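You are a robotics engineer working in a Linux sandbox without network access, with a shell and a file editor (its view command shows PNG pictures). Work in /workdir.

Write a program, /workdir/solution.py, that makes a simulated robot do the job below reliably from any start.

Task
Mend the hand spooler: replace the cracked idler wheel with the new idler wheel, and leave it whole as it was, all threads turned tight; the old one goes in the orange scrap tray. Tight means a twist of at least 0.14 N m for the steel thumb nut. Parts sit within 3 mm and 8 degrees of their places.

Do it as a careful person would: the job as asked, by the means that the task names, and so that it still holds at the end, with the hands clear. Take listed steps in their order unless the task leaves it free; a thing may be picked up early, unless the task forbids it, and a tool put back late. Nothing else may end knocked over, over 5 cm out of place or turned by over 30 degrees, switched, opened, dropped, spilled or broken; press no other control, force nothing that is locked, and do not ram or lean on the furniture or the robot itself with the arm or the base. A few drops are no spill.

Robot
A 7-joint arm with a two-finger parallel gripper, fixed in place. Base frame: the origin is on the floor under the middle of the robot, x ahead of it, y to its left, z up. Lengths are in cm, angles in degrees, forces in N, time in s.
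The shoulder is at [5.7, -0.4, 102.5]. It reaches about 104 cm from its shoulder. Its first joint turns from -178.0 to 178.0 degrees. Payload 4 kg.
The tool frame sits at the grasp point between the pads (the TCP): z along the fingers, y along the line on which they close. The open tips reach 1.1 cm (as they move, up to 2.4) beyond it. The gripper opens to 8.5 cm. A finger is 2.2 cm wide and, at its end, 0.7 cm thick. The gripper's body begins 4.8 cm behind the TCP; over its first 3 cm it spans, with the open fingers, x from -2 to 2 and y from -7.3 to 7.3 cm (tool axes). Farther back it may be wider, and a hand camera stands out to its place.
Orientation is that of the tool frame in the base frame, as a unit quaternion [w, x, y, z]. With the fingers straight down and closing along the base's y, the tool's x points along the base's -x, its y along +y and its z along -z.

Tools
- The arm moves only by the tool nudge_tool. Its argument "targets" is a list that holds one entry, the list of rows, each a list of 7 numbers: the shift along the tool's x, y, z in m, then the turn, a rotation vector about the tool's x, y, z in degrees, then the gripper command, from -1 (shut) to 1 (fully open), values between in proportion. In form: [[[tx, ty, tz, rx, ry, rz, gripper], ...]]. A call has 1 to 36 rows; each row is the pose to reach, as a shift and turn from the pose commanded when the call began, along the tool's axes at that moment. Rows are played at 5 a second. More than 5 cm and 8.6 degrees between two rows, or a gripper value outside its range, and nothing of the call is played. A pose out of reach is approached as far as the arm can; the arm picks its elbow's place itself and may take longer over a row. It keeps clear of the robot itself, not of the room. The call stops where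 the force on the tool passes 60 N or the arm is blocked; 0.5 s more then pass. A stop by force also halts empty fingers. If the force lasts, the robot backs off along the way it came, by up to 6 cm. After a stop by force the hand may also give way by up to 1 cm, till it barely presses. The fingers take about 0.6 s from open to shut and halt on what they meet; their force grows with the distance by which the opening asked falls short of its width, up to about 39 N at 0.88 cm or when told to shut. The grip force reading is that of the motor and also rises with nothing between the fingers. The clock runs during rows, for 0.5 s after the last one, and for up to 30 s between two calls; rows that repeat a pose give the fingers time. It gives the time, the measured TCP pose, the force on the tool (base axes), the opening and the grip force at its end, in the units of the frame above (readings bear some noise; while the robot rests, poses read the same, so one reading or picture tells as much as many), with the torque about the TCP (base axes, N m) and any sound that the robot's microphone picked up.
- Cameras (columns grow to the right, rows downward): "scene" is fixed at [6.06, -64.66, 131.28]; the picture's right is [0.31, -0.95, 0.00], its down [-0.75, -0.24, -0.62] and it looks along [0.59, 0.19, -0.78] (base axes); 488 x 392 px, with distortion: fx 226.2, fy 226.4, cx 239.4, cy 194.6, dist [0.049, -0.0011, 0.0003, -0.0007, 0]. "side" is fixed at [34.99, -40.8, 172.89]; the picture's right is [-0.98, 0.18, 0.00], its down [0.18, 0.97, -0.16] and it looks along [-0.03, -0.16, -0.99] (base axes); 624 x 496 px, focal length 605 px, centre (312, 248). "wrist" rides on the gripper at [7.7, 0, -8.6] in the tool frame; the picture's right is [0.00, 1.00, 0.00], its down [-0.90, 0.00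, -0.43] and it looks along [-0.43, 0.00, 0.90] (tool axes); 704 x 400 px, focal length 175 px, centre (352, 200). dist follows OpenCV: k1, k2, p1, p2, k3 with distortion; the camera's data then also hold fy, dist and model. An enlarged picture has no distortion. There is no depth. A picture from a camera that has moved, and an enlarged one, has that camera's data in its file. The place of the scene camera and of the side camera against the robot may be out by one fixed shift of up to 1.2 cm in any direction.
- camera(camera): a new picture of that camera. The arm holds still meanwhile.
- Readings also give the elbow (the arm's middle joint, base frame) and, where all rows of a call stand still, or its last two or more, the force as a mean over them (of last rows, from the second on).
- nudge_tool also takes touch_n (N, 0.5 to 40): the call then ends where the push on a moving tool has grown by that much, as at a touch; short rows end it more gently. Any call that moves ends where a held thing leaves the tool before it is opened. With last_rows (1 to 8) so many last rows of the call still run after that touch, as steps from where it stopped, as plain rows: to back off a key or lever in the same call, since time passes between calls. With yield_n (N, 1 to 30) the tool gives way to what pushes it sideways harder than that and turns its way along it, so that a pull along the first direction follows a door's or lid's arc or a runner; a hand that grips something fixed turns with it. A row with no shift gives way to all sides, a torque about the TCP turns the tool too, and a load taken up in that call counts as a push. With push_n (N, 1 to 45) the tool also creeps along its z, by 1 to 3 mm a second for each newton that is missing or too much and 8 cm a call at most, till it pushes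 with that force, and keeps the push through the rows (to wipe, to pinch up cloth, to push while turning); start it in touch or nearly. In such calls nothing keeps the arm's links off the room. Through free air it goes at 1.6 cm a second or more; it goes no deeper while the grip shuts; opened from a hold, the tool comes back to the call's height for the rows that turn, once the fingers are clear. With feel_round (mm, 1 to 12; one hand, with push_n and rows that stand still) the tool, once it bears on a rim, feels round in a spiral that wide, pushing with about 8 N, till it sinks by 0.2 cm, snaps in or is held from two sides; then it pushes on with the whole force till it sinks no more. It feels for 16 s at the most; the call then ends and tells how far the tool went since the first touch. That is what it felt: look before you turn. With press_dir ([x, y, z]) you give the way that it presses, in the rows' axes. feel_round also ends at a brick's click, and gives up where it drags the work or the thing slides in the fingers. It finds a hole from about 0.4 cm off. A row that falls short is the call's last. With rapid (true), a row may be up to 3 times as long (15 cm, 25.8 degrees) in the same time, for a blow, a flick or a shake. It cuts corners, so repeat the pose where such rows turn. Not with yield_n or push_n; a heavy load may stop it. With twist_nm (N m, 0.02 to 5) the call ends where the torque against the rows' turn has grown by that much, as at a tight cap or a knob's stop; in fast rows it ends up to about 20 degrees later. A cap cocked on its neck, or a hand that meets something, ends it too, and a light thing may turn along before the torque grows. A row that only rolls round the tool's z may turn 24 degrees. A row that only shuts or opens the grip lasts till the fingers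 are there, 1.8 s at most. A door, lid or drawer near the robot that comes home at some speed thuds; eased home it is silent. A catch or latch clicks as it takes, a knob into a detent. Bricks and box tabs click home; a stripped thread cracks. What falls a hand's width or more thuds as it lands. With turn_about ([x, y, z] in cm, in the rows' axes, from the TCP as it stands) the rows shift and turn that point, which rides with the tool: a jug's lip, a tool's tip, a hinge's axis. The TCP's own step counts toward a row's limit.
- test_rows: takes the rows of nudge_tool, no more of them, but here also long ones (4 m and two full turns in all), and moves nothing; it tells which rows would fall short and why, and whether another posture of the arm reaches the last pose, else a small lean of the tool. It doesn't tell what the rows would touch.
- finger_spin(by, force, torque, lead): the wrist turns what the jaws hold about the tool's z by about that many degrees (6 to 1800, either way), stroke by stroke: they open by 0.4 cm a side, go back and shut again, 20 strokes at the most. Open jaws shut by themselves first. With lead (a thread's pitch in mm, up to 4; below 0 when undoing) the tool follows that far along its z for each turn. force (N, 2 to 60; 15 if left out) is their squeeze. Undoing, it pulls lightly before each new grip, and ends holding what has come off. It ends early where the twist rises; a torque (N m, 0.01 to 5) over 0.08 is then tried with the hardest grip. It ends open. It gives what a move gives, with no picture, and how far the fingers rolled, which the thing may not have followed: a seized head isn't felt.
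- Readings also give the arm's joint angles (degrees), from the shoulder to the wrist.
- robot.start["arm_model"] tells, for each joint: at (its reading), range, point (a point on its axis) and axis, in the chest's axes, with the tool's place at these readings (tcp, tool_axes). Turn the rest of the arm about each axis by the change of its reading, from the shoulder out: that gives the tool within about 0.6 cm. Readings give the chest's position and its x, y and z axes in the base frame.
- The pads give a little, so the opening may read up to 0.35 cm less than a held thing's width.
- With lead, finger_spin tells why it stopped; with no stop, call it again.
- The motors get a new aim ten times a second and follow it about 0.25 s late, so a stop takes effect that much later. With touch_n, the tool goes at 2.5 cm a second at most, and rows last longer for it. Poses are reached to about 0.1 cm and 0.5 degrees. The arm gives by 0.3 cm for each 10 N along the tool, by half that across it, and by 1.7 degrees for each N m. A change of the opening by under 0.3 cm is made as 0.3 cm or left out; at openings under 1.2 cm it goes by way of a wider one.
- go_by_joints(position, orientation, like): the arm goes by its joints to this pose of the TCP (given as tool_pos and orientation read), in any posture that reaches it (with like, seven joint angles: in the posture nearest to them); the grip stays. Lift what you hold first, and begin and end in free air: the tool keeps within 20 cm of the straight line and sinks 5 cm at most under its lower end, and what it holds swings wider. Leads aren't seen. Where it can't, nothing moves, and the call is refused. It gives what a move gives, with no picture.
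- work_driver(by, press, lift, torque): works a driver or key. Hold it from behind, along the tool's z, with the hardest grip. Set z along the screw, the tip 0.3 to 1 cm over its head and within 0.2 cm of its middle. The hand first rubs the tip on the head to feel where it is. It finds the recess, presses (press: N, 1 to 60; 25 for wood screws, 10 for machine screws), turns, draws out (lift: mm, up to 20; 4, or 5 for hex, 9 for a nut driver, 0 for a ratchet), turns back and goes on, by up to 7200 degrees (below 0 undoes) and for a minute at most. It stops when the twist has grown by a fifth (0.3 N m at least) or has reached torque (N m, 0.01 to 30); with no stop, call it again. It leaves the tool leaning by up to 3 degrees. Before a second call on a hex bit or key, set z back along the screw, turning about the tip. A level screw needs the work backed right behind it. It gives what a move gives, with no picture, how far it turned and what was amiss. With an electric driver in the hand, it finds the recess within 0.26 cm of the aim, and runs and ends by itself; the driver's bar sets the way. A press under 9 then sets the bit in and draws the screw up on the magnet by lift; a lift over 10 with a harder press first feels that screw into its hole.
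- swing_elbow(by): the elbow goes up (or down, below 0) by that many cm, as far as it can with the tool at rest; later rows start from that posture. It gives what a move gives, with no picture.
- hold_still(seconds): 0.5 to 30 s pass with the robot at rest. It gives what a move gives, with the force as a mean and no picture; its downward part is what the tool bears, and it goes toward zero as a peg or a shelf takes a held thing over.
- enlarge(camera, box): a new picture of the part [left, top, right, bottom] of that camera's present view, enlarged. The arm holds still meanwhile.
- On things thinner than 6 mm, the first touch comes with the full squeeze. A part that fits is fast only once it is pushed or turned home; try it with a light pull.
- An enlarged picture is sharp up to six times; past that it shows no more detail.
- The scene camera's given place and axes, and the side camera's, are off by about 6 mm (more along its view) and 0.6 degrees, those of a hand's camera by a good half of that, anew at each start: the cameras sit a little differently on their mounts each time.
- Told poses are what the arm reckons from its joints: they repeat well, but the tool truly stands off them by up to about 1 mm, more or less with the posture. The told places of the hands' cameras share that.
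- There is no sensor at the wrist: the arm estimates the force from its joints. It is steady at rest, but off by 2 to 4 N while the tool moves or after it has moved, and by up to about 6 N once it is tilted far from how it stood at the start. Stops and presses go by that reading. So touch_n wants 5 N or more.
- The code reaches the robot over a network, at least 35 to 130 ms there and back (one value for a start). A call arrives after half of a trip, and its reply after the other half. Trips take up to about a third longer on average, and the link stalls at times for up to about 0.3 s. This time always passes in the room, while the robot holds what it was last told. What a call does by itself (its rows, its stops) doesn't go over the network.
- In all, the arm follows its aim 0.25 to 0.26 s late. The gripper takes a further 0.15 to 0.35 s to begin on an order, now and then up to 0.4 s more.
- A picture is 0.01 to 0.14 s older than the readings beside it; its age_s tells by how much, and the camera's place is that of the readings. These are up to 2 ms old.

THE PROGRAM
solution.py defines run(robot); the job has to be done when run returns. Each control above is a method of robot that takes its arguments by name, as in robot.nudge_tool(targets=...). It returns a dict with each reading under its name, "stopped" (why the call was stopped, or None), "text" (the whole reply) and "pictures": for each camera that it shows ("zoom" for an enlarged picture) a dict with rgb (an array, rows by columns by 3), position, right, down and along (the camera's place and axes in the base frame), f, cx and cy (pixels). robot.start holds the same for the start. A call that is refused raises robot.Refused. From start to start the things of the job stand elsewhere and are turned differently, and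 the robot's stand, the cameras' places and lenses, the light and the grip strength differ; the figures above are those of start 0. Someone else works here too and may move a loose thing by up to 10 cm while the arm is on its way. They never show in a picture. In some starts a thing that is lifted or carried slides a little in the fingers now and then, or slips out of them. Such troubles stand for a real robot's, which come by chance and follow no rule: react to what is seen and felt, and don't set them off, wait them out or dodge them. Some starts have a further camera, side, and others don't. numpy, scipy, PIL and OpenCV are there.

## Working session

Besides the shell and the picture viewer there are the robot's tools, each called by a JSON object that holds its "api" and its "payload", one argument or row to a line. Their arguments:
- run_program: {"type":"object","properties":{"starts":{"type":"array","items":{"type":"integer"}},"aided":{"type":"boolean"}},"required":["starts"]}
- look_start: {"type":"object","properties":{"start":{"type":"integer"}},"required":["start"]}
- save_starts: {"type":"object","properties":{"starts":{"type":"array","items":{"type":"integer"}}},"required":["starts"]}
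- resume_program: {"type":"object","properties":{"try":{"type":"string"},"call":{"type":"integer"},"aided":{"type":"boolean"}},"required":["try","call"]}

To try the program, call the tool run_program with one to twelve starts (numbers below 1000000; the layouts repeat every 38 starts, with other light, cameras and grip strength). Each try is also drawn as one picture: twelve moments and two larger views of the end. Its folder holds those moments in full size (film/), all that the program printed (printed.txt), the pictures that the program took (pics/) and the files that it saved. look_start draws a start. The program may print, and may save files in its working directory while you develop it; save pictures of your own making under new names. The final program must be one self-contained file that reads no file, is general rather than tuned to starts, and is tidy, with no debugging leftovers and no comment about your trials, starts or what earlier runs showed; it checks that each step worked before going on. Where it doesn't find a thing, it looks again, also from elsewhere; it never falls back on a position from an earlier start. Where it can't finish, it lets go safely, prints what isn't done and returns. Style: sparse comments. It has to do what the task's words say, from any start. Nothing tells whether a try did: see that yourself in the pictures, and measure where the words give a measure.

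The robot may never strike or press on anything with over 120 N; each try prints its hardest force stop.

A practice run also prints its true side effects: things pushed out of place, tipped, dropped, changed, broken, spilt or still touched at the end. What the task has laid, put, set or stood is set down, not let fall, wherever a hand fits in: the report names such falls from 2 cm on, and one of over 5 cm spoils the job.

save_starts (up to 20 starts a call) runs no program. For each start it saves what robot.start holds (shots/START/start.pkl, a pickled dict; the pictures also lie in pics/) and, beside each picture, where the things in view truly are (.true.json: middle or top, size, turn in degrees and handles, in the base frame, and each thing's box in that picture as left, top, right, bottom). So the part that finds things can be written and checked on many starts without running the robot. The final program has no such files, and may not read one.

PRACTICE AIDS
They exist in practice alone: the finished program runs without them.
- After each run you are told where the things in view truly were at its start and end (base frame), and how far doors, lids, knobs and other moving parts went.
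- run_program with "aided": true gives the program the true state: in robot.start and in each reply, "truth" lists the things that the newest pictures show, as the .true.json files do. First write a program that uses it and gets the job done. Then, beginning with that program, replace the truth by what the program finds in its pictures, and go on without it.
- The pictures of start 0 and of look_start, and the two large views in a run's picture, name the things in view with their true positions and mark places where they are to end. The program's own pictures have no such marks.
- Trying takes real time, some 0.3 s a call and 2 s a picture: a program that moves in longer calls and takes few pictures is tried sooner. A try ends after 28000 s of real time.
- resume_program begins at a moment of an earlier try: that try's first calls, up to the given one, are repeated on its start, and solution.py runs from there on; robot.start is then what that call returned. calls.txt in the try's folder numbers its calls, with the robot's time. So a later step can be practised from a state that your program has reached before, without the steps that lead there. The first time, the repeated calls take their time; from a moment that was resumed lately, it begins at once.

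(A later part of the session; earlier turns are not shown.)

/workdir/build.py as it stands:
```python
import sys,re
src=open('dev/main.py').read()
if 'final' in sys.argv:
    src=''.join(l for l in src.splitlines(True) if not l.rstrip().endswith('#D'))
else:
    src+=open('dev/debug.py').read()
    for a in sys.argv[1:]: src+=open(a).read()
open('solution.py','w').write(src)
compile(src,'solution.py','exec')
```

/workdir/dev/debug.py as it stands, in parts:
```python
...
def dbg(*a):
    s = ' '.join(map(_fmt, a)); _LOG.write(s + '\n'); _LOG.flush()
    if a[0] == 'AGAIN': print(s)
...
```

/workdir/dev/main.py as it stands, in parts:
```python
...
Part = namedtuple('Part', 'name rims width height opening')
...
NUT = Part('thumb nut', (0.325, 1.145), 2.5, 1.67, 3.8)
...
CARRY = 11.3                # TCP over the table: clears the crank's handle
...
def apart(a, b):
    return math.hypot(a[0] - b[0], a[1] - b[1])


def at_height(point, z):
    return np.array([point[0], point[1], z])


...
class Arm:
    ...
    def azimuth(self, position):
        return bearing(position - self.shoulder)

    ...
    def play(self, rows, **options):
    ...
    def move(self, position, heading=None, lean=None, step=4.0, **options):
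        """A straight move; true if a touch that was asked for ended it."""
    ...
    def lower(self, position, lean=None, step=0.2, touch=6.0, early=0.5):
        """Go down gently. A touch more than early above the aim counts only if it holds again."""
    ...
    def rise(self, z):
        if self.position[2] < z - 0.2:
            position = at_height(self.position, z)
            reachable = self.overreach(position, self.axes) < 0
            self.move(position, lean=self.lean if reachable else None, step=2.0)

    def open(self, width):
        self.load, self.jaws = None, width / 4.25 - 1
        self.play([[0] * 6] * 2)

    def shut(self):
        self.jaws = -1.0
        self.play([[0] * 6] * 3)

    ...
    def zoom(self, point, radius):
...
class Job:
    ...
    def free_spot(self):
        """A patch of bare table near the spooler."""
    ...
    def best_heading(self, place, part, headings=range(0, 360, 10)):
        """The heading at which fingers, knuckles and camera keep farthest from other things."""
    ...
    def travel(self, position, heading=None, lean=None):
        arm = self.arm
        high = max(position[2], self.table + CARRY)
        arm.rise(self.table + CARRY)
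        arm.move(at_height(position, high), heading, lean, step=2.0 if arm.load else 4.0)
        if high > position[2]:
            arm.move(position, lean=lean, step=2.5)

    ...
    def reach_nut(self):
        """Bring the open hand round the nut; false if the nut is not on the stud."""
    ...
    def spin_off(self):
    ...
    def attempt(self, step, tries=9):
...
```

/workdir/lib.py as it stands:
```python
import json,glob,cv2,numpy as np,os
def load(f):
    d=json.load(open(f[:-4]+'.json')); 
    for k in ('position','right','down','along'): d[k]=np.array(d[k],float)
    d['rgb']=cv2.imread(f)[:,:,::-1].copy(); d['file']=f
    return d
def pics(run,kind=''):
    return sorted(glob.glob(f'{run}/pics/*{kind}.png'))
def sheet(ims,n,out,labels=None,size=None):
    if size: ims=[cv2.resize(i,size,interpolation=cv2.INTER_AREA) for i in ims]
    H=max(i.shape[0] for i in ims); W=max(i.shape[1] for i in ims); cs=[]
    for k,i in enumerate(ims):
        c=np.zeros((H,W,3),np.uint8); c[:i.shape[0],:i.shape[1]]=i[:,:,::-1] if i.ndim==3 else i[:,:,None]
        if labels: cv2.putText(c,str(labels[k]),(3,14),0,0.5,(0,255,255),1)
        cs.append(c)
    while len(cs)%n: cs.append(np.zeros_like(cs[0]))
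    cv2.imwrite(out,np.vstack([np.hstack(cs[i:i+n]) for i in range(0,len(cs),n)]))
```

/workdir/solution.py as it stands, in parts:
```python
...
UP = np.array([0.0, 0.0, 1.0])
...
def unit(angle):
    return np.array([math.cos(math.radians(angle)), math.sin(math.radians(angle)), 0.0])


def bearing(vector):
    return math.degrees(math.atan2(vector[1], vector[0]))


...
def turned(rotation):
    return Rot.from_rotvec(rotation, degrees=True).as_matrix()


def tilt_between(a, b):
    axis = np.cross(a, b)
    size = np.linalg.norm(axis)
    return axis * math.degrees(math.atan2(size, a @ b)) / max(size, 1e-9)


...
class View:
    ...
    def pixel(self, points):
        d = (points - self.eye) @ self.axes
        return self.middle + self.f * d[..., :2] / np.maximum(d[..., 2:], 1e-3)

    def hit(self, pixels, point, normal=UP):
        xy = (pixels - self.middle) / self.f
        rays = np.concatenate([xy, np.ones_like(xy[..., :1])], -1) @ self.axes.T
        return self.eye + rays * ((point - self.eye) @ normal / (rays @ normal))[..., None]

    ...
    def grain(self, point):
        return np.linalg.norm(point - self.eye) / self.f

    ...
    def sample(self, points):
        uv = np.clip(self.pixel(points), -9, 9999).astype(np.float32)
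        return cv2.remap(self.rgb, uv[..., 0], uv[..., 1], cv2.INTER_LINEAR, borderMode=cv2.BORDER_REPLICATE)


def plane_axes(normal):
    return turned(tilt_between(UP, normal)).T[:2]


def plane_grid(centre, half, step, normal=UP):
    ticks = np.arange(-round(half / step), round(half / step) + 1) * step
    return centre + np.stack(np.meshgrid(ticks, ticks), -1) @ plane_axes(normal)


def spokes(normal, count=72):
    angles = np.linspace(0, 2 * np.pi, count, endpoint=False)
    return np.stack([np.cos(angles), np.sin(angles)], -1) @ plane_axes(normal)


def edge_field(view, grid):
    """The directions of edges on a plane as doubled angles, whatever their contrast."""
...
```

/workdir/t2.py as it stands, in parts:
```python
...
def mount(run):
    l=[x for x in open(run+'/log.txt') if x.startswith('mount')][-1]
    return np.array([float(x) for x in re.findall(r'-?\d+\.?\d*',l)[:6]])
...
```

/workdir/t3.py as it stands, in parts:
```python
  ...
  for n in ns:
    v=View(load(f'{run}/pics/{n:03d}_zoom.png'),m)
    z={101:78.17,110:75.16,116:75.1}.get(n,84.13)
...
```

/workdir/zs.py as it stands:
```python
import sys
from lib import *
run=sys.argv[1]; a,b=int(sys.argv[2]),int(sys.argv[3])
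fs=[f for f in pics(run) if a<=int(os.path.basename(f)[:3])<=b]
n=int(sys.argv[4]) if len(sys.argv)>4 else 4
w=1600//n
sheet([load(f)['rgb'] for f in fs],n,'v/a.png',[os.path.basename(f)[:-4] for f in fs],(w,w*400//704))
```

```bash
cd /workdir; for r in runs/017_*; do echo $r; grep -h "^stud\|^twist\|^wheel\|^nut down\|^nut turned\|AGAIN" $r/log.txt | cut -c1-100; done
```

```text
runs/017_start14
stud [-0.26 -0.12 -0.12] 9.75 0.04
stud [-0.21 -0.05 -0.05] 9.74 0.01
stud [-0.01  0.21  0.21] 9.75 0.08
wheel down [ 0.06 -0.01  0.01]
wheel at [ 0.02 -0.02 -0.04]
stud [ 0.22 -0.06 -0.06] 9.77 -0.07
nut down [ 0.01 -0.05 -0.09]
nut turned [-0.   -0.05 -0.16]
stud [-0.24 -0.1  -0.1 ] 9.75 0.07
twist 0.30 0.03 43.80 [-129.0, -87.0]
twist 0.28 0.15 43.40 [-129.0, -87.0]
twist 0.15 0.12 44.00 [-129.0, -87.0]
twist 0.00 0.14 44.40 [-129.0, -87.0]
twist 0.00 0.09 44.10 [-129.0, -87.0]
twist 0.30 0.17 44.30 [-129.0, -87.0]
runs/017_start15
stud [-0.28 -0.2  -0.2 ] 9.73 0.03
stud [-0.11 -0.26 -0.26] 9.74 -0.08
stud [-0.39 -0.02 -0.02] 9.73 0.07
wheel down [ 0.03 -0.01  0.05]
wheel at [ 0.02 -0.05  0.  ]
stud [ 0.06 -0.05 -0.05] 9.75 0.01
nut down [ 0.   -0.   -0.06]
nut turned [ 0.09 -0.02 -0.14]
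stud [-0.54 -0.07 -0.07] 9.74 0.02
twist 0.00 0.28 37.80 [179.0, 88.0]
twist 0.27 0.14 38.20 [179.0, 88.0]
twist 0.34 0.20 37.60 [179.0, 88.0]
twist 0.27 0.21 38.10 [179.0, 88.0]
runs/017_start16
stud [-0.88  0.06  0.06] 9.81 -0.03
stud [ 0.31 -0.19 -0.19] 9.79 -0.10
stud [ 0.24 -0.2  -0.2 ] 9.80 -0.01
wheel down [ 0.06 -0.03  1.25]
wheel felt 1.20 [ 0.08 -0.03  1.25]
wheel felt 3 [-0.12  0.08  0.03]
wheel at [-0.05 -0.01 -0.06]
stud [0.17 0.06 0.06] 9.79 -0.00
nut down [-0.03 -0.02  0.02]
nut turned [ 0.1   0.09 -0.1 ]
stud [0.5  0.19 0.19] 9.78 0.01
twist 0.15 0.22 33.70 [135.0, -129.0]
twist 0.30 0.12 33.80 [135.0, -129.0]
twist 0.30 0.25 33.80 [135.0, -129.0]
twist 0.30 0.20 33.90 [135.0, -129.0]
runs/017_start17
stud [-0.43 -0.34 -0.34] 9.71 -0.02
stud [ 0.05 -0.12 -0.12] 9.71 0.02
stud [-0.08 -0.3  -0.3 ] 9.73 0.08
wheel down [ 0.02 -0.01 -0.01]
wheel at [ 0.06  0.   -0.04]
AGAIN the thumb nut slipped out of the fingers
AGAIN the thumb nut is no longer where it was
AGAIN the thumb nut is no longer where it was
AGAIN the thumb nut is no longer where it was
AGAIN the thumb nut is no longer where it was
AGAIN the thumb nut is no longer where it was
AGAIN the thumb nut is no longer where it was
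AGAIN the thumb nut is no longer where it was
AGAIN the thumb nut is no longer where it was
runs/017_start18
stud [-0.06 -0.38 -0.38] 9.76 -0.18
stud [-0.   -0.19 -0.19] 9.74 0.00
stud [ 0.01 -0.27 -0.27] 9.74 -0.02
wheel down [-0.01 -0.06 -0.  ]
wheel at [ 0.04 -0.04 -0.04]
AGAIN the thumb nut is no longer where it was
stud [-0.02  0.06  0.06] 9.75 -0.03
nut down [-0.03  0.01  0.01]
nut turned [ 0.01  0.05 -0.1 ]
stud [ 0.27 -0.12 -0.12] 9.75 -0.08
twist 0.30 0.20 40.90 [150.0, 107.0]
twist 0.30 0.19 41.00 [150.0, 107.0]
twist 0.28 0.11 40.40 [150.0, 107.0]
runs/017_start19
stud [-0.25 -0.5  -0.5 ] 9.79 -0.15
stud [-0.17 -0.49 -0.49] 9.78 -0.16
stud [ 0.12 -0.25 -0.25] 9.78 0.02
wheel down [ 0.03 -0.   -0.04]
wheel at [ 0.01  0.   -0.02]
stud [ 0.01 -0.09 -0.09] 9.78 -0.04
nut down [0.01 0.01 0.03]
nut turned [ 0.14  0.09 -0.05]
stud [-0.18 -0.26 -0.26] 9.78 -0.12
twist 0.36 0.15 41.60 [143.0, -36.0]
twist 0.00 0.29 42.00 [144.0, -36.0]
twist 0.30 0.22 41.60 [144.0, -36.0]
twist 0.30 0.41 41.90 [144.0, -36.0]
runs/017_start20
stud [-0.4  -0.26 -0.26] 9.77 -0.01
stud [ 0.   -0.28 -0.28] 9.78 -0.00
stud [ 0.05 -0.25 -0.25] 9.77 -0.02
wheel down [ 0.03 -0.01  0.05]
wheel at [ 0.01 -0.03 -0.03]
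stud [-0.08 -0.16 -0.16] 9.78 -0.02
nut down [-0.04 -0.   -0.03]
nut turned [-0.02 -0.05 -0.09]
stud [ 0.3  -0.48 -0.48] 9.77 -0.29
twist 0.36 0.24 33.80 [-122.0, -170.0]
twist 0.00 0.19 34.00 [-122.0, -170.0]
twist 0.06 0.25 33.80 [-122.0, -170.0]
twist 0.30 0.23 34.40 [-122.0, -170.0]
twist 0.00 0.08 33.90 [-122.0, -170.0]
twist 0.30 0.12 34.00 [-122.0, -170.0]
runs/017_start21
stud [-0.37 -0.22 -0.22] 9.77 0.13
stud [-0.07 -0.12 -0.12] 9.76 0.00
stud [-0.03 -0.29 -0.29] 9.76 -0.02
wheel down [0.07 0.   0.04]
wheel at [ 0.05 -0.01  0.03]
stud [-0.08  0.14  0.14] 9.76 0.03
nut down [-0.01 -0.01  0.01]
nut turned [-0.05 -0.04 -0.07]
stud [ 0.42 -0.19 -0.19] 9.75 -0.11
twist 0.30 0.26 34.70 [-136.0, -11.0]
twist 0.36 0.25 34.50 [-136.0, -11.0]
twist 0.36 0.19 35.20 [-136.0, -11.0]
```

```bash
cd /workdir; sed -n 128,150p runs/017_start17/calls.txt; ls runs/017_start17/pics | sed -n 1,200p | grep png | tr '\n' ' '; python3 zs.py runs/017_start17 136 150 4
```

```text
128 405.2 s nudge_tool
129 406.8 s nudge_tool
130 408.6 s nudge_tool
131 410.6 s nudge_tool
132 410.7 s enlarge
133 412.4 s nudge_tool
134 413.5 s nudge_tool
135 413.6 s enlarge
136 415.3 s nudge_tool
137 415.4 s camera
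138 415.5 s enlarge
139 415.6 s enlarge
140 415.9 s enlarge
141 416.1 s enlarge
142 416.4 s enlarge
143 417.0 s enlarge
144 417.6 s enlarge
145 418.5 s enlarge
146 418.8 s enlarge
147 419.0 s enlarge
148 421.5 s nudge_tool
149 421.6 s enlarge
150 423.5 s nudge_tool
000_scene.png 000_side.png 000_wrist.png 003_wrist.png 004_zoom.png 005_zoom.png 006_zoom.png 008_wrist.png 012_zoom.png 014_zoom.png 017_zoom.png 019_zoom.png 022_zoom.png 024_zoom.png 034_zoom.png 036_zoom.png 037_zoom.png 042_zoom.png 046_zoom.png 050_zoom.png 054_zoom.png 058_zoom.png 062_zoom.png 066_zoom.png 076_zoom.png 083_zoom.png 085_zoom.png 086_wrist.png 089_zoom.png 090_zoom.png 094_zoom.png 102_wrist.png 105_zoom.png 113_zoom.png 115_zoom.png 116_wrist.png 121_zoom.png 126_zoom.png 128_zoom.png 129_zoom.png 133_zoom.png 138_zoom.png 141_zoom.png 142_wrist.png 146_zoom.png 152_zoom.png 155_zoom.png 157_wrist.png 158_zoom.png 159_zoom.png 160_zoom.png 161_zoom.png 162_zoom.png 163_zoom.png 164_zoom.png 165_zoom.png 166_zoom.png 167_zoom.png 169_zoom.png 171_wrist.png 172_zoom.png 173_zoom.png 175_zoom.png 176_wrist.png 181_zoom.png 184_zoom.png 185_wrist.png 189_zoom.png 192_zoom.png 193_wrist.png 197_zoom.png 200_zoom.png 201_wrist.png 206_zoom.png 209_zoom.png 210_wrist.png 214_zoom.png 217_zoom.png 218_wrist.png 222_zoom.png 225_zoom.png 226_wrist.png 231_zoom.png 234_zoom.png 235_wrist.png 239_zoom.png 
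```

View /workdir/v/a.png

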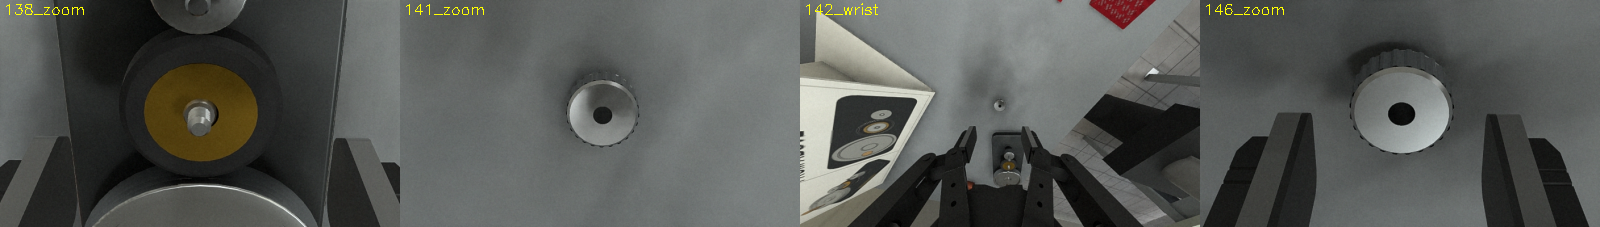

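```bash
cd /workdir; python3 zs.py runs/017_start17 152 176 4
```

```text
(no output)
```

View /workdir/v/a.png

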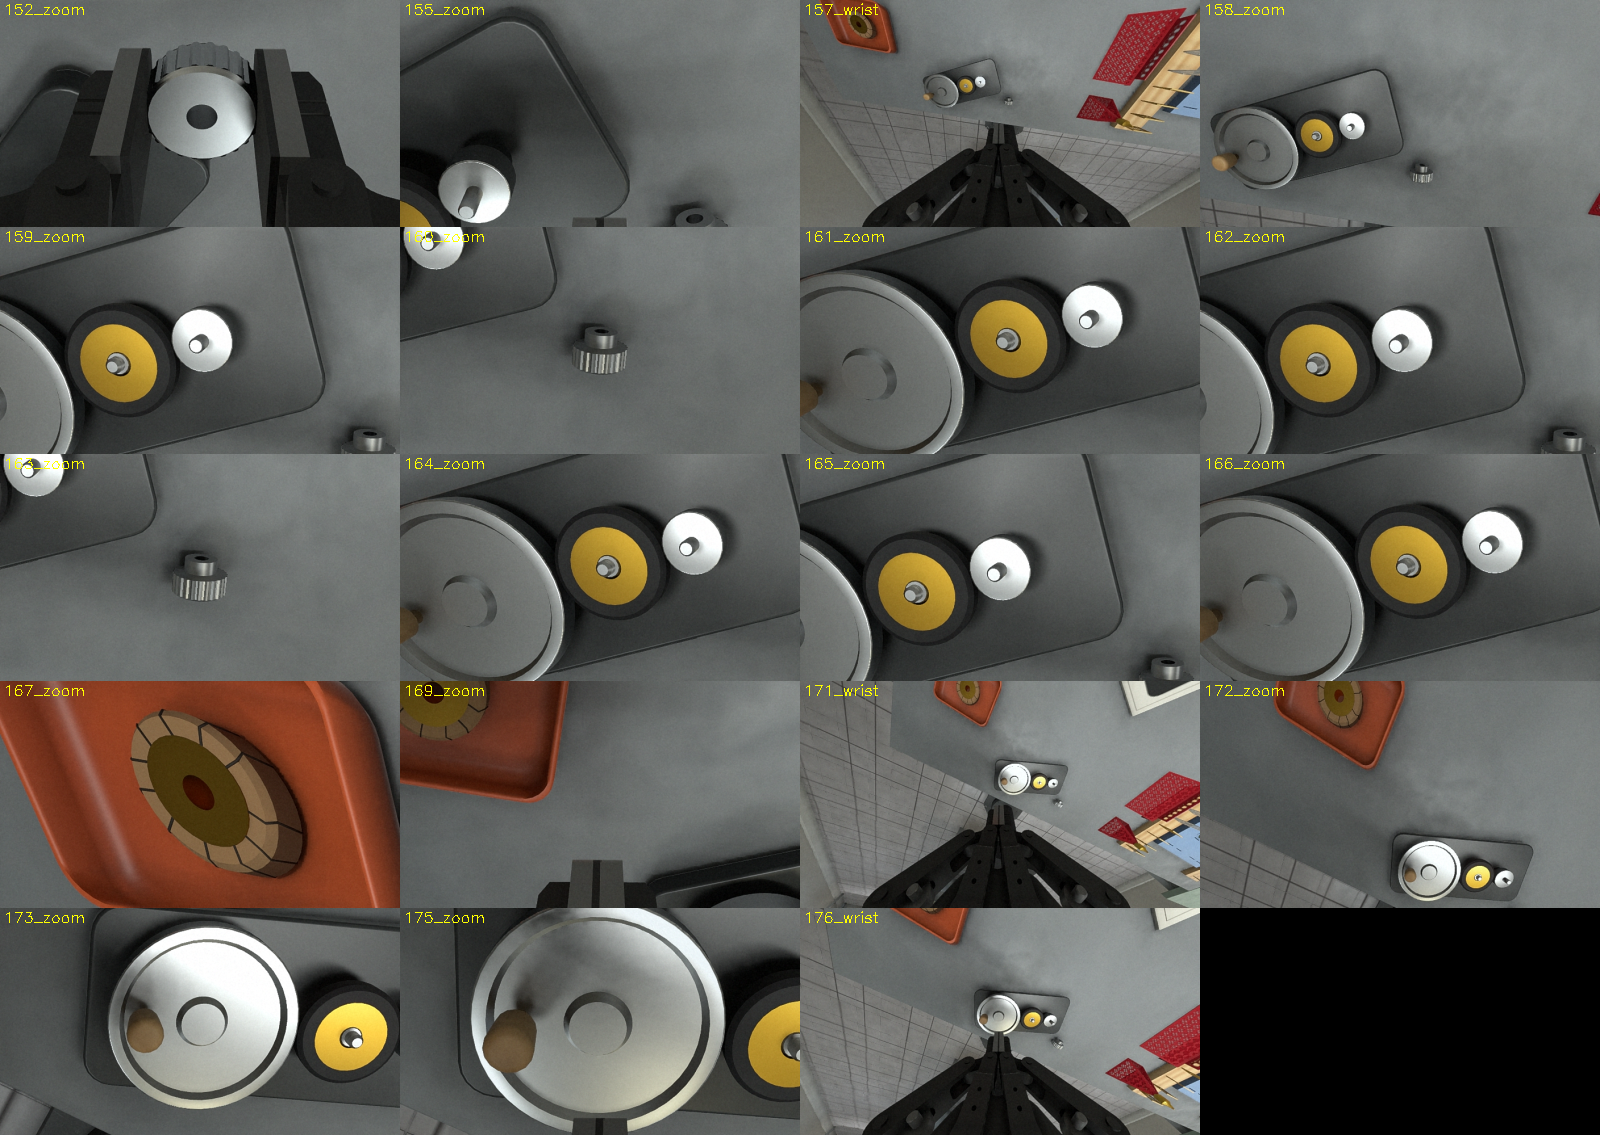

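```bash
cd /workdir; cat lib.py; cat t2.py | head -40; python3 - <<'E'
from lib import *
import cv2
a=load('runs/017_start17/pics/160_zoom.png'); print(a['rgb'].shape, {k:v for k,v in a.items() if k!='rgb'})
im=a['rgb']; h,w=im.shape[:2]
c=im[h//2-130:h//2+130,w//2-130:w//2+130]
b=load('runs/017_start17/pics/155_zoom.png')['rgb']; 
d=load('runs/017_start17/pics/152_zoom.png')['rgb']
out=np.hstack([cv2.resize(c,(780,780),interpolation=cv2.INTER_CUBIC), cv2.resize(d,(780,780))])
cv2.imwrite('v/a.png',out[...,::-1])
E
python3 -c "
import pickle
s=pickle.load(open('/workdir/shots/17/start.pkl','rb')); print(s['arm_model']['range'])
import json
for x in json.load(open('/workdir/shots/17/pics/000_scene.true.json'))if isinstance(json.load(open('/workdir/shots/17/pics/000_scene.true.json')),list) else json.load(open('/workdir/shots/17/pics/000_scene.true.json'))['things']: print(x)"
```

```text
import json,glob,cv2,numpy as np,os
def load(f):
    d=json.load(open(f[:-4]+'.json')); 
    for k in ('position','right','down','along'): d[k]=np.array(d[k],float)
    d['rgb']=cv2.imread(f)[:,:,::-1].copy(); d['file']=f
    return d
def pics(run,kind=''):
    return sorted(glob.glob(f'{run}/pics/*{kind}.png'))
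def sheet(ims,n,out,labels=None,size=None):
    if size: ims=[cv2.resize(i,size,interpolation=cv2.INTER_AREA) for i in ims]
    H=max(i.shape[0] for i in ims); W=max(i.shape[1] for i in ims); cs=[]
    for k,i in enumerate(ims):
        c=np.zeros((H,W,3),np.uint8); c[:i.shape[0],:i.shape[1]]=i[:,:,::-1] if i.ndim==3 else i[:,:,None]
        if labels: cv2.putText(c,str(labels[k]),(3,14),0,0.5,(0,255,255),1)
        cs.append(c)
    while len(cs)%n: cs.append(np.zeros_like(cs[0]))
    cv2.imwrite(out,np.vstack([np.hstack(cs[i:i+n]) for i in range(0,len(cs),n)]))
from solution import *
from lib import *
import re
def mount(run):
    l=[x for x in open(run+'/log.txt') if x.startswith('mount')][-1]
    return np.array([float(x) for x in re.findall(r'-?\d+\.?\d*',l)[:6]])
if __name__=='__main__':
  m=mount('runs/015_start2'); ims=[]
  for n in (122,126):
    v=View(load(f'runs/015_start2/pics/{n}_zoom.png'),m)
    g=v.hit(np.array([352,205.]),84.13*UP)
    f=find_face(v,g,NEW.rims,1.5,(0,),[UP,UP]); print(f.centre,tilt_between(UP,f.normal),f.score)
    f2=fit_face(v,f.centre,(1.5,),f.normal,True); print(f2.centre,tilt_between(UP,f2.normal),f2.score)
    im=np.clip(v.rgb*2,0,255).astype(np.uint8)
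    for r in NEW.rims:
        for p in rim_pixels(v,f.centre,f.normal,r,3): cv2.circle(im,tuple(np.rint(p).astype(int).tolist()),1,(255,0,0),-1)
    ims.append(im)
  sheet(ims,2,'v/a.png')
(400, 704, 3) {'position': array([ 15.37, -56.32, 101.7 ]), 'right': array([-0.9858, -0.1684, -0.0029]), 'down': array([-0.1534,  0.8904,  0.4286]), 'along': array([-0.0695,  0.4229, -0.9036]), 'f': 1029.6, 'cx': 264.4, 'cy': 346.5, 'age_s': 0.026, 'file': 'runs/017_start17/pics/160_zoom.png'}
[[-175.0, 175.0], [-126.0, 126.0], [-175.0, 175.0], [2.0, 145.0], [-175.0, 175.0], [-117.0, 117.0], [-175.0, 175.0]]
{'name': 'hand spooler', 'centre': [24.1, -50.0, 76.4], 'size': [19.0, 8.5, 4.7], 'yaw': -156.0, 'tilt': 0, 'foot_top_z': [74.0, 78.7], 'box': [246, 257, 277, 322]}
{'name': 'new idler wheel', 'centre': [29.4, -67.0, 74.6], 'size': [4.4, 4.4, 1.2], 'yaw': -31.0, 'tilt': 0, 'foot_top_z': [74.0, 75.2], 'box': [309, 286, 324, 302]}
{'name': 'steel thumb nut', 'centre': [22.4, -50.8, 78.9], 'size': [2.5, 2.5, 1.7], 'yaw': -156.0, 'tilt': 0, 'foot_top_z': [78.1, 79.8], 'box': [258, 284, 266, 295]}
{'name': 'cracked idler wheel', 'centre': [22.4, -50.8, 77.4], 'size': [4.4, 4.4, 1.2], 'yaw': -156.0, 'tilt': 0, 'foot_top_z': [76.8, 78.0], 'box': [254, 283, 269, 299]}
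{'name': 'tray', 'top': [45.0, -58.7, 74.4], 'size': [9.8, 7.2], 'yaw': 180.0}
```

View /workdir/v/a.png

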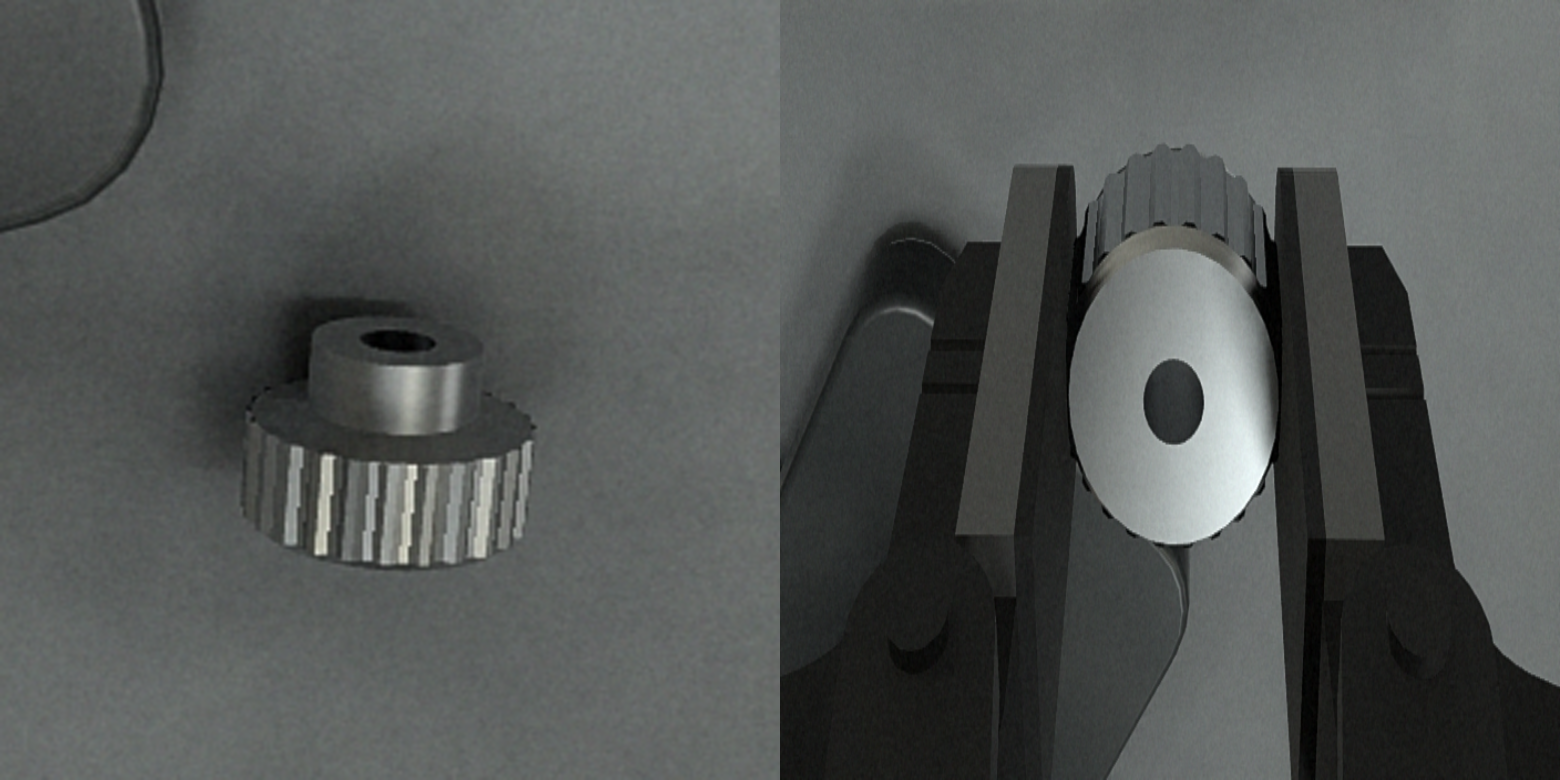

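```bash
cd /workdir; cat > t5.py <<'E'
from solution import *
from lib import *
from t2 import mount
import time
NUT_RINGS = ((0.325, 0), (1.145, 0), (1.25, 0.1), (1.25, 1.05), (0.75, 1.05), (0.75, 1.67), (0.325, 1.67))
KNURL=0.55
def slanted(tilts, every):
    return [turned(tilt * unit(way)) @ UP for tilt in tilts for way in range(0, 360, every)]
RESTS=[UP,*slanted([180],360),*slanted((51,90),15),*slanted((20,160),45)]
def nut_edges(normal, toward):
    out = spokes(normal)
    points = [out * r + normal * (KNURL - d) for r, d in NUT_RINGS] + [out * 1.25 + normal * d for d in (-0.25, 0, 0.25)]
    tangents = [np.cross(normal, out) * r for r, _ in NUT_RINGS] + [0 * out + 0.8*normal] * 3
    points, tangents = np.concatenate(points), np.concatenate(tangents)
    rays = points[:, None] + toward * np.linspace(0.08, 2.5, 25)[:, None]
    depth = KNURL - rays @ normal
    radius = np.linalg.norm(np.cross(rays, normal), axis=2)
    seen = ~((depth > 0) & (depth < 1.67) & (radius < np.where(depth < 1.05, 1.24, 0.74))).any(1)
    return points[seen], tangents[seen]
def nut_kernel(normal,toward,step):
    pts,tan=(a @ plane_axes(toward).T for a in nut_edges(normal,toward))
    size=int(1.8/step); k=np.zeros((2*size+1,2*size+1),complex)
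    t=tan[:,0]+1j*tan[:,1]; c,r=(np.rint(pts/step).astype(int)+size).T
    np.add.at(k,(r,c),-t*t/np.maximum(abs(t),1e-6))
    return k/abs(t).sum(), abs(t).sum()
def find_nut(view,guess,half,lifts,normals=RESTS,p=0.25):
    toward=(view.eye-guess)/np.linalg.norm(view.eye-guess); step=max(0.05,1.2*view.grain(guess))
    ks=[nut_kernel(n,toward,step) for n in normals]; res=[]
    for lift in lifts:
        middle=view.hit(view.pixel(guess),guess+lift*UP)
        grid=plane_grid(middle,half+1.8,step,toward)
        field=[cv2.GaussianBlur(f.astype(np.float32),(0,0),0.6) for f in edge_field(view,grid)]
        far=np.linalg.norm(grid-middle,axis=2)>half
        for n,(k,w) in zip(normals,ks):
            s=sum(cv2.filter2D(f,-1,a.astype(np.float32),borderType=cv2.BORDER_CONSTANT) for f,a in zip(field,(k.real,k.imag)))
            s[far]=-1; cell=np.unravel_index(s.argmax(),s.shape)
            res.append((s[cell]*(w/300)**p,s[cell],grid[cell],n))
    return sorted(res,key=lambda r:-r[0])
def desc(r): return f'{r[0]:.2f} {r[1]:.2f} {r[2]} t{np.linalg.norm(tilt_between(UP,r[3])):.0f} b{bearing(r[3]):.0f}'
def draw(v,r):
    im=np.clip(v.rgb*1.3,0,255).astype(np.uint8); toward=(v.eye-r[2])/np.linalg.norm(v.eye-r[2])
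    for p in v.pixel(r[2]+nut_edges(r[3],toward)[0]): cv2.circle(im,tuple(np.rint(p).astype(int).tolist()),1,(255,0,0),-1)
    return im
if __name__=='__main__':
    run='runs/017_start17'; m=mount(run); ims=[]
    for n,z in ((160,75.25),(141,75.1),(146,75.1),(159,75.2),(167,75.2),(173,75.2),(158,75.2),(12,79.2)):
        v=View(load(f'{run}/pics/{n:03d}_zoom.png'),m)
        g=v.hit(np.array([352,200.]),z*UP) if n!=158 else np.array([11.6,-48.1,75.2])
        t=time.time(); res=find_nut(v,g,1.5,(-0.6,0,0.6,1.2,2,3,4))
        print(n,f'{time.time()-t:.1f}s',desc(res[0]),'|',desc(next(r for r in res if r[3]@res[0][3]<0.8)))
        ims.append(draw(v,res[0]))
    sheet(ims,3,'v/a.png',size=(528,300))
E
python3 t5.py
```

```text
160 1.3s 0.41 0.43 [ 11.58 -48.22  76.66] t90 b105 | 0.39 0.42 [ 12.41 -49.18  78.25] t0 b0
141 1.3s 0.62 0.66 [  9.64 -59.01  75.1 ] t20 b180 | 0.52 0.54 [  8.57 -59.35  76.97] t160 b-0
146 1.4s 0.61 0.64 [  9.46 -58.91  74.93] t0 b0 | 0.52 0.55 [  9.82 -58.29  74.55] t51 b-120
159 1.4s 0.79 0.83 [ 19.48 -51.88  76.38] t20 b-135 | 0.60 0.63 [ 18.92 -52.4   78.11] t20 b45
167 1.4s 0.42 0.44 [ 46.03 -59.01  74.69] t51 b165 | 0.39 0.41 [ 43.71 -58.4   76.16] t20 b-135
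173 1.4s 0.66 0.69 [ 27.38 -47.51  74.6 ] t20 b-45 | 0.53 0.55 [ 27.38 -47.51  74.6 ] t160 b135
158 0.8s 0.44 0.46 [ 12.23 -49.43  79.17] t20 b-90 | 0.40 0.42 [ 11.46 -48.    75.92] t90 b105
12 1.3s 0.73 0.78 [ 22.44 -50.7   79.05] t0 b0 | 0.51 0.54 [ 22.33 -50.6   79.83] t51 b-60
```

View /workdir/v/a.png

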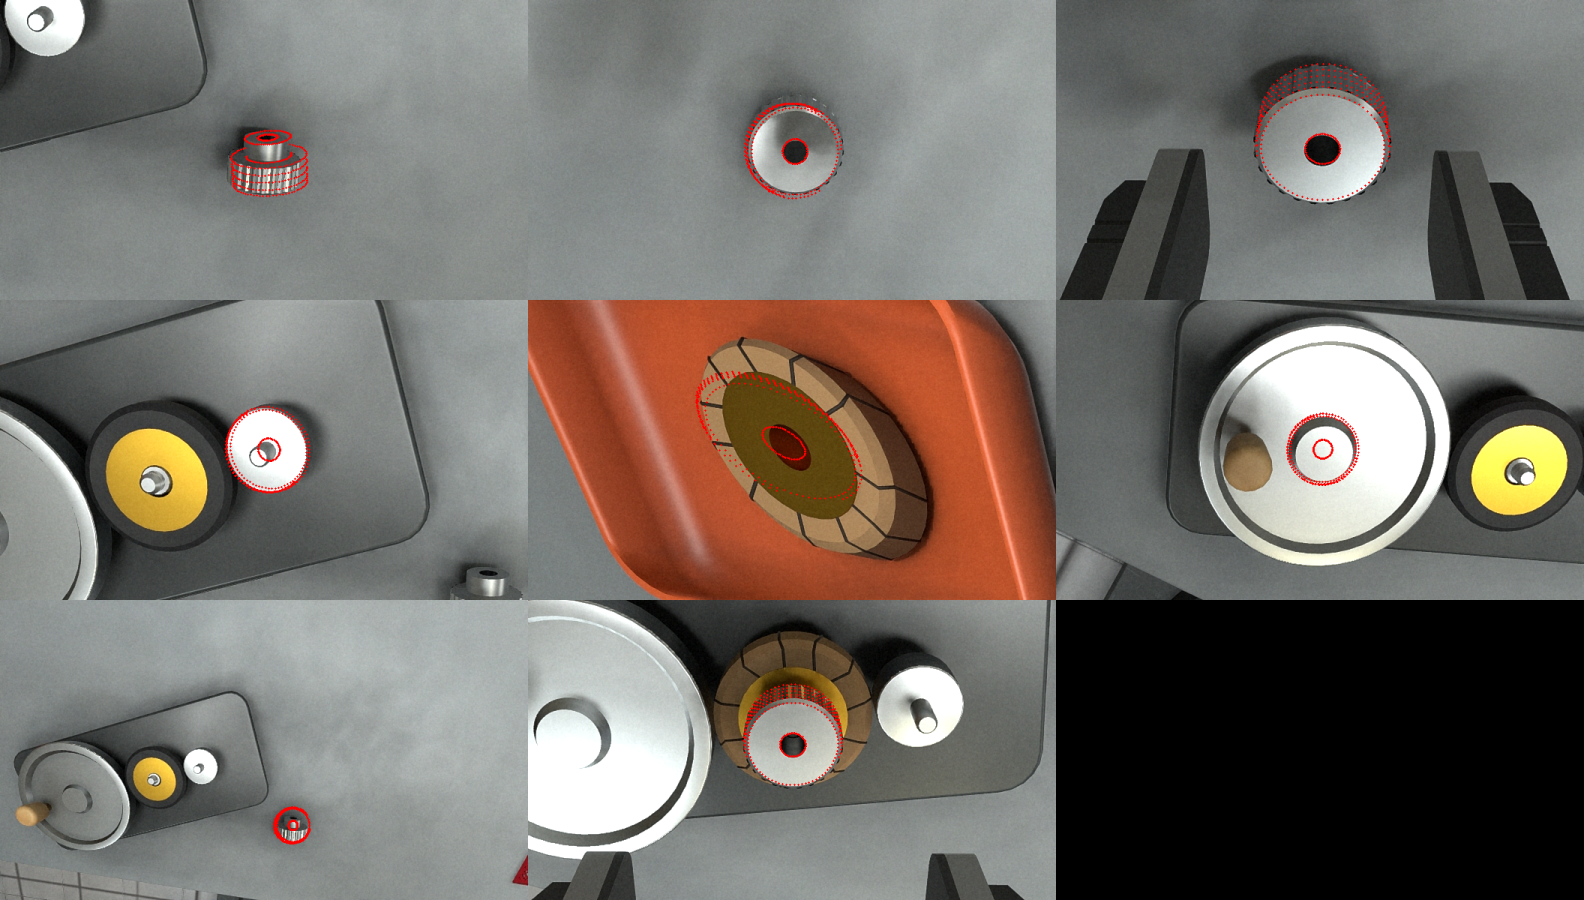

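```bash
cd /workdir; cat > t5.py <<'E'
from solution import *
from lib import *
from t2 import mount
import time
NUT_PROFILE = ((0, 0), (0.325, 0), (1.145, 0), (1.25, 0.1), (1.25, 1.05), (0.75, 1.05), (0.75, 1.67), (0.325, 1.67), (0, 1.67))
KNURL=0.55
def slanted(tilts, every):
    return [turned(tilt * unit(way)) @ UP for tilt in tilts for way in range(0, 360, every)]
RESTS=[UP,*slanted([180],360),*slanted((51,90),15),*slanted((20,160),45)]
def edges_of(rgb):
    image = cv2.GaussianBlur(np.log(rgb + 25), (0, 0), 1.0)
    gx, gy = cv2.Sobel(image, -1, 1, 0, scale=0.125), cv2.Sobel(image, -1, 0, 1, scale=0.125)
    xx, yy, xy = (gx * gx).sum(2), (gy * gy).sum(2), (gx * gy).sum(2)
    weight = 1 / (xx + yy + 0.025 ** 2)
    return (xx - yy) * weight, 2 * xy * weight
def nut_sketch(normal, toward, step):
    along=np.arange(0,len(NUT_PROFILE)-1,1/32)
    radius,depth=(np.interp(along,range(len(NUT_PROFILE)),v) for v in zip(*NUT_PROFILE))
    points=(spokes(normal,288)[:,None]*radius[:,None]+normal*(KNURL-depth)[:,None]).reshape(-1,3)
    shades=np.tile(np.array([20,170,120,0,60,130,70,20],np.float32)[along.astype(int)],(288,1))
    shades[:,along.astype(int)==3]=np.where(np.arange(288)%12<6,50,170)[:,None]
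    order=np.argsort(points@toward); size=int(1.9/step)
    c,r=(np.rint(points[order]@plane_axes(toward).T/step).astype(int)+size).T
    image=np.full((2*size+1,2*size+1),100,np.float32); image[r,c]=shades.ravel()[order]
    return image
def find_nut(view,guess,half,lifts,normals=RESTS,st=0.05):
    toward=(view.eye-guess)/np.linalg.norm(view.eye-guess); step=max(st,1.2*view.grain(guess))
    ks=[]
    for n in normals:
        im=nut_sketch(n,toward,step); k=edges_of(np.repeat(im[...,None],3,2))
        ks.append((k,cv2.dilate((im!=100).astype(np.float32),np.ones((5,5)))))
    res=[]
    for lift in lifts:
        middle=view.hit(view.pixel(guess),guess+lift*UP)
        grid=plane_grid(middle,half+1.9,step,toward)
        field=[f.astype(np.float32) for f in edge_field(view,grid)]
        far=np.linalg.norm(grid-middle,axis=2)>half
        for n,(k,mask) in zip(normals,ks):
            s=sum(cv2.filter2D(f,-1,a,borderType=cv2.BORDER_CONSTANT) for f,a in zip(field,k))
            e=cv2.filter2D(field[0]**2+field[1]**2,-1,mask,borderType=cv2.BORDER_CONSTANT); w=np.sum(np.square(k))
            s=s/np.sqrt((np.maximum(e,0)+0.05*w)*w)
            s[far]=-1; cell=np.unravel_index(s.argmax(),s.shape)
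            res.append((s[cell],s[cell],grid[cell],n))
    return sorted(res,key=lambda r:-r[0])
def desc(r): return f'{r[0]:.2f} {r[2]} t{np.linalg.norm(tilt_between(UP,r[3])):.0f} b{bearing(r[3]):.0f}'
def draw(v,r):
    toward=(v.eye-r[2])/np.linalg.norm(v.eye-r[2]); g=plane_grid(r[2],1.9,0.02,toward)
    a=np.clip(v.sample(g)*1.2,0,255).astype(np.uint8); b=cv2.resize(nut_sketch(r[3],toward,0.04),a.shape[:2]).astype(np.uint8)
    return np.hstack([a,np.repeat(b[...,None],3,2)])
if __name__=='__main__':
    run='runs/017_start17'; m=mount(run); ims=[]
    for n,z in ((160,75.25),(141,75.1),(146,75.1),(159,75.2),(167,75.2),(173,75.2),(158,75.2),(12,79.2)):
        v=View(load(f'{run}/pics/{n:03d}_zoom.png'),m)
        g=v.hit(np.array([352,200.]),z*UP) if n!=158 else np.array([11.6,-48.1,75.2])
        t=time.time(); res=find_nut(v,g,1.5,(-0.6,0,0.6,1.2,2,3,4))
        print(n,f'{time.time()-t:.1f}s',desc(res[0]),'|',desc(next(r for r in res if r[3]@res[0][3]<0.8)))
        ims.append(draw(v,res[0]))
    sheet(ims,4,'v/a.png')
E
python3 t5.py
```

```text
160 2.3s 0.34 [ 11.82 -47.8   75.42] t90 b90 | 0.29 [ 11.57 -47.8   75.46] t90 b-90
141 2.2s 0.43 [  9.32 -58.95  75.69] t20 b-135 | 0.36 [  8.02 -59.96  79.  ] t160 b-45
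146 2.1s 0.46 [  9.4  -58.77  74.99] t20 b-90 | 0.45 [  9.77 -58.62  75.19] t51 b-135
159 2.3s 0.51 [ 19.43 -51.93  77.22] t20 b-135 | 0.43 [ 19.74 -51.57  75.21] t160 b45
167 2.3s 0.36 [ 41.9  -58.47  78.28] t51 b180 | 0.34 [ 40.91 -58.37  79.46] t90 b180
173 2.2s 0.50 [ 27.6  -47.54  75.21] t20 b-45 | 0.42 [ 27.39 -47.46  74.61] t160 b135
158 1.4s 0.37 [ 12.3  -49.5   79.13] t160 b90 | 0.34 [ 12.05 -48.39  75.05] t51 b-90
12 2.1s 0.54 [ 22.49 -50.56  79.1 ] t20 b-90 | 0.42 [ 22.27 -50.91  80.43] t51 b-45
```

View /workdir/v/a.png

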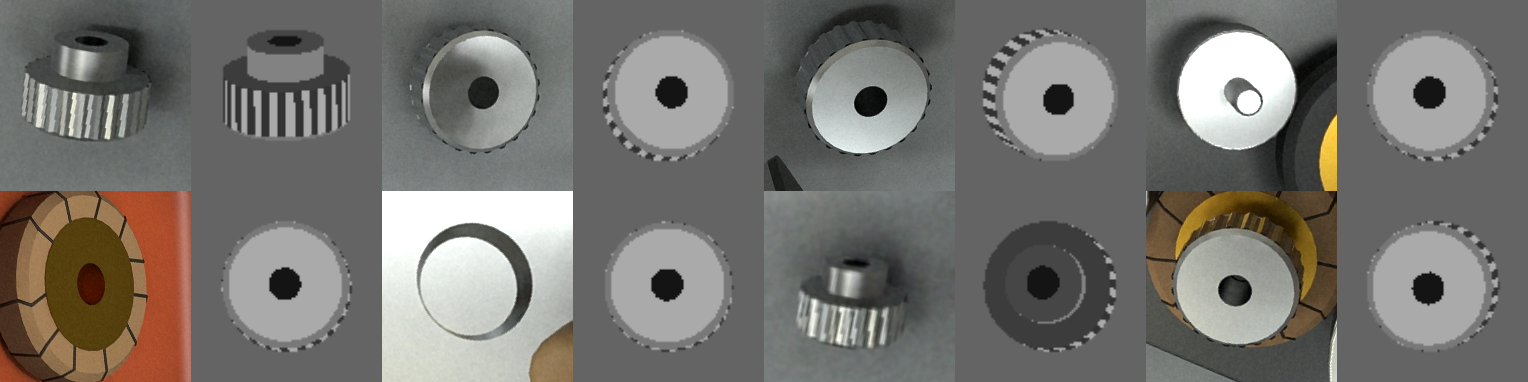

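```bash
cd /workdir; cat > t6.py <<'E'
from t5 import *
run='runs/017_start17'; m=mount(run); ims=[]
def col(f):
    h=(np.degrees(np.arctan2(f[1],f[0]))%360/2).astype(np.uint8); v=(np.hypot(*f)*255).clip(0,255).astype(np.uint8)
    return cv2.cvtColor(np.dstack([h,0*h+255,v]),cv2.COLOR_HSV2RGB)
for n,c,nn in ((160,[11.6,-48.05,75.25],unit(100)),(141,[9.44,-58.98,75.1],UP),(146,[9.44,-58.98,75.1],UP)):
    v=View(load(f'{run}/pics/{n:03d}_zoom.png'),m); c=np.array(c)
    toward=(v.eye-c)/np.linalg.norm(v.eye-c); g=plane_grid(c,1.9,0.05,toward)
    sk=np.repeat(nut_sketch(nn,toward,0.05)[...,None],3,2)
    ims+=[v.sample(g).astype(np.uint8),sk.astype(np.uint8),col(edge_field(v,g)),col(edges_of(sk))]
sheet(ims,4,'v/a.png',size=(300,300))
E
python3 t6.py
```

```text
(no output)
```

View /workdir/v/a.png

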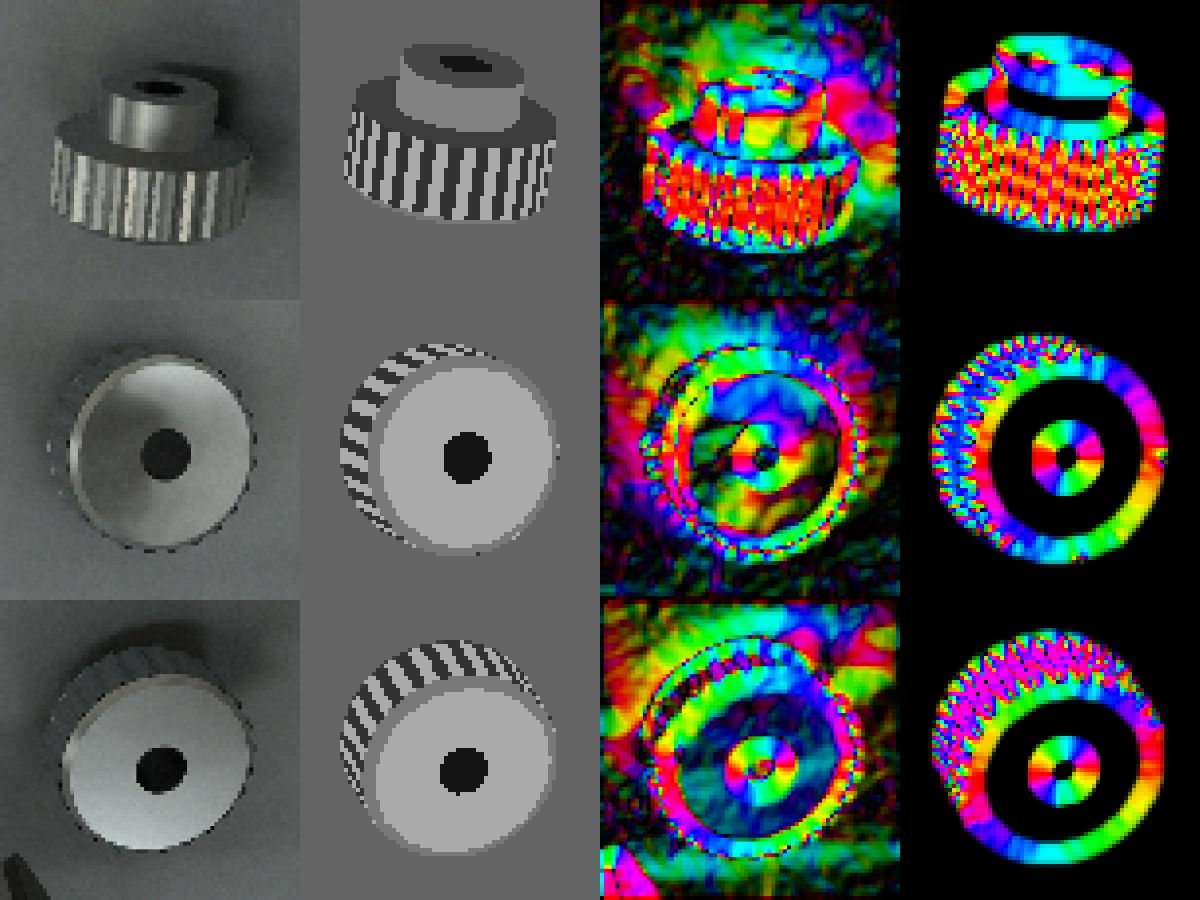

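```bash
cd /workdir; cat > dev/exp_drop.py <<'E'

import pickle, random
def run(robot):
    job = Job(robot); arm = job.arm; data = []
    job.attempt(job.survey); job.attempt(job.measure); job.reach_nut(); job.spin_off()
    def truth():
        r = robot.camera(camera='scene'); t = [x for x in r['truth'] if x['name'].startswith('steel')]
        if not t:
            r = robot.camera(camera='wrist'); t = [x for x in r['truth'] if x['name'].startswith('steel')]
        return t[0] if t else None
    spot = job.free_spot()
    for k in range(6):
        if arm.load:
            job.travel(at_height(spot if k else (spot + job.stud) / 2, job.table + CARRY), arm.azimuth(spot) + random.uniform(-90, 90))
            arm.load = None; arm.jaws = 0.0
            way = (spot - job.stud) * [1, 1, 0]; way = way / np.linalg.norm(way) @ arm.axes
            arm.play([[*(way * 0.012 * i), 0, 0, 0] for i in range(1, 5)])
        robot.hold_still(seconds=2)
        arm.move(at_height(arm.position, job.table + 19))
        t = truth(); dbg('DROP', k, t)
        if not t or t['centre'][2] < 73: break
        c = np.array(t['centre']); views = []
        for h, off, rad in ((19, 6, 12), (19, 6, 2.6), (12.3, 0, 3.5), (12.3, 0, 3.5)):
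            if rad != 2.6:
                hd = arm.azimuth(c) + random.uniform(-120, 120)
                arm.move(at_height(c + off * unit(random.uniform(0, 360)), job.table + h), hd)
            v = arm.zoom(c, rad); v.rgb = v.rgb.astype(np.uint8); views.append(v.__dict__)
        data.append((t, views, job.stud, job.axis))
        pickle.dump(data, open('drops.pkl', 'wb'))
        if apart(c, job.stud - 3 * unit(job.axis)) < 7: break
        for _ in range(3):
            arm.open(4.2); job.travel(at_height(c, job.table + 7), job.best_heading(c, NUT))
            arm.lower(at_height(c, t['foot_top_z'][0] + 2.6), step=0.5); arm.shut()
            if arm.reply['grip_width'] > 1: break
        arm.rise(job.table + CARRY); arm.load = Part('x', 0, arm.reply['grip_width'], 0, 0) if arm.reply['grip_width'] > 1 else None
E
python3 build.py dev/exp_drop.py
```

```text
(no output)
```

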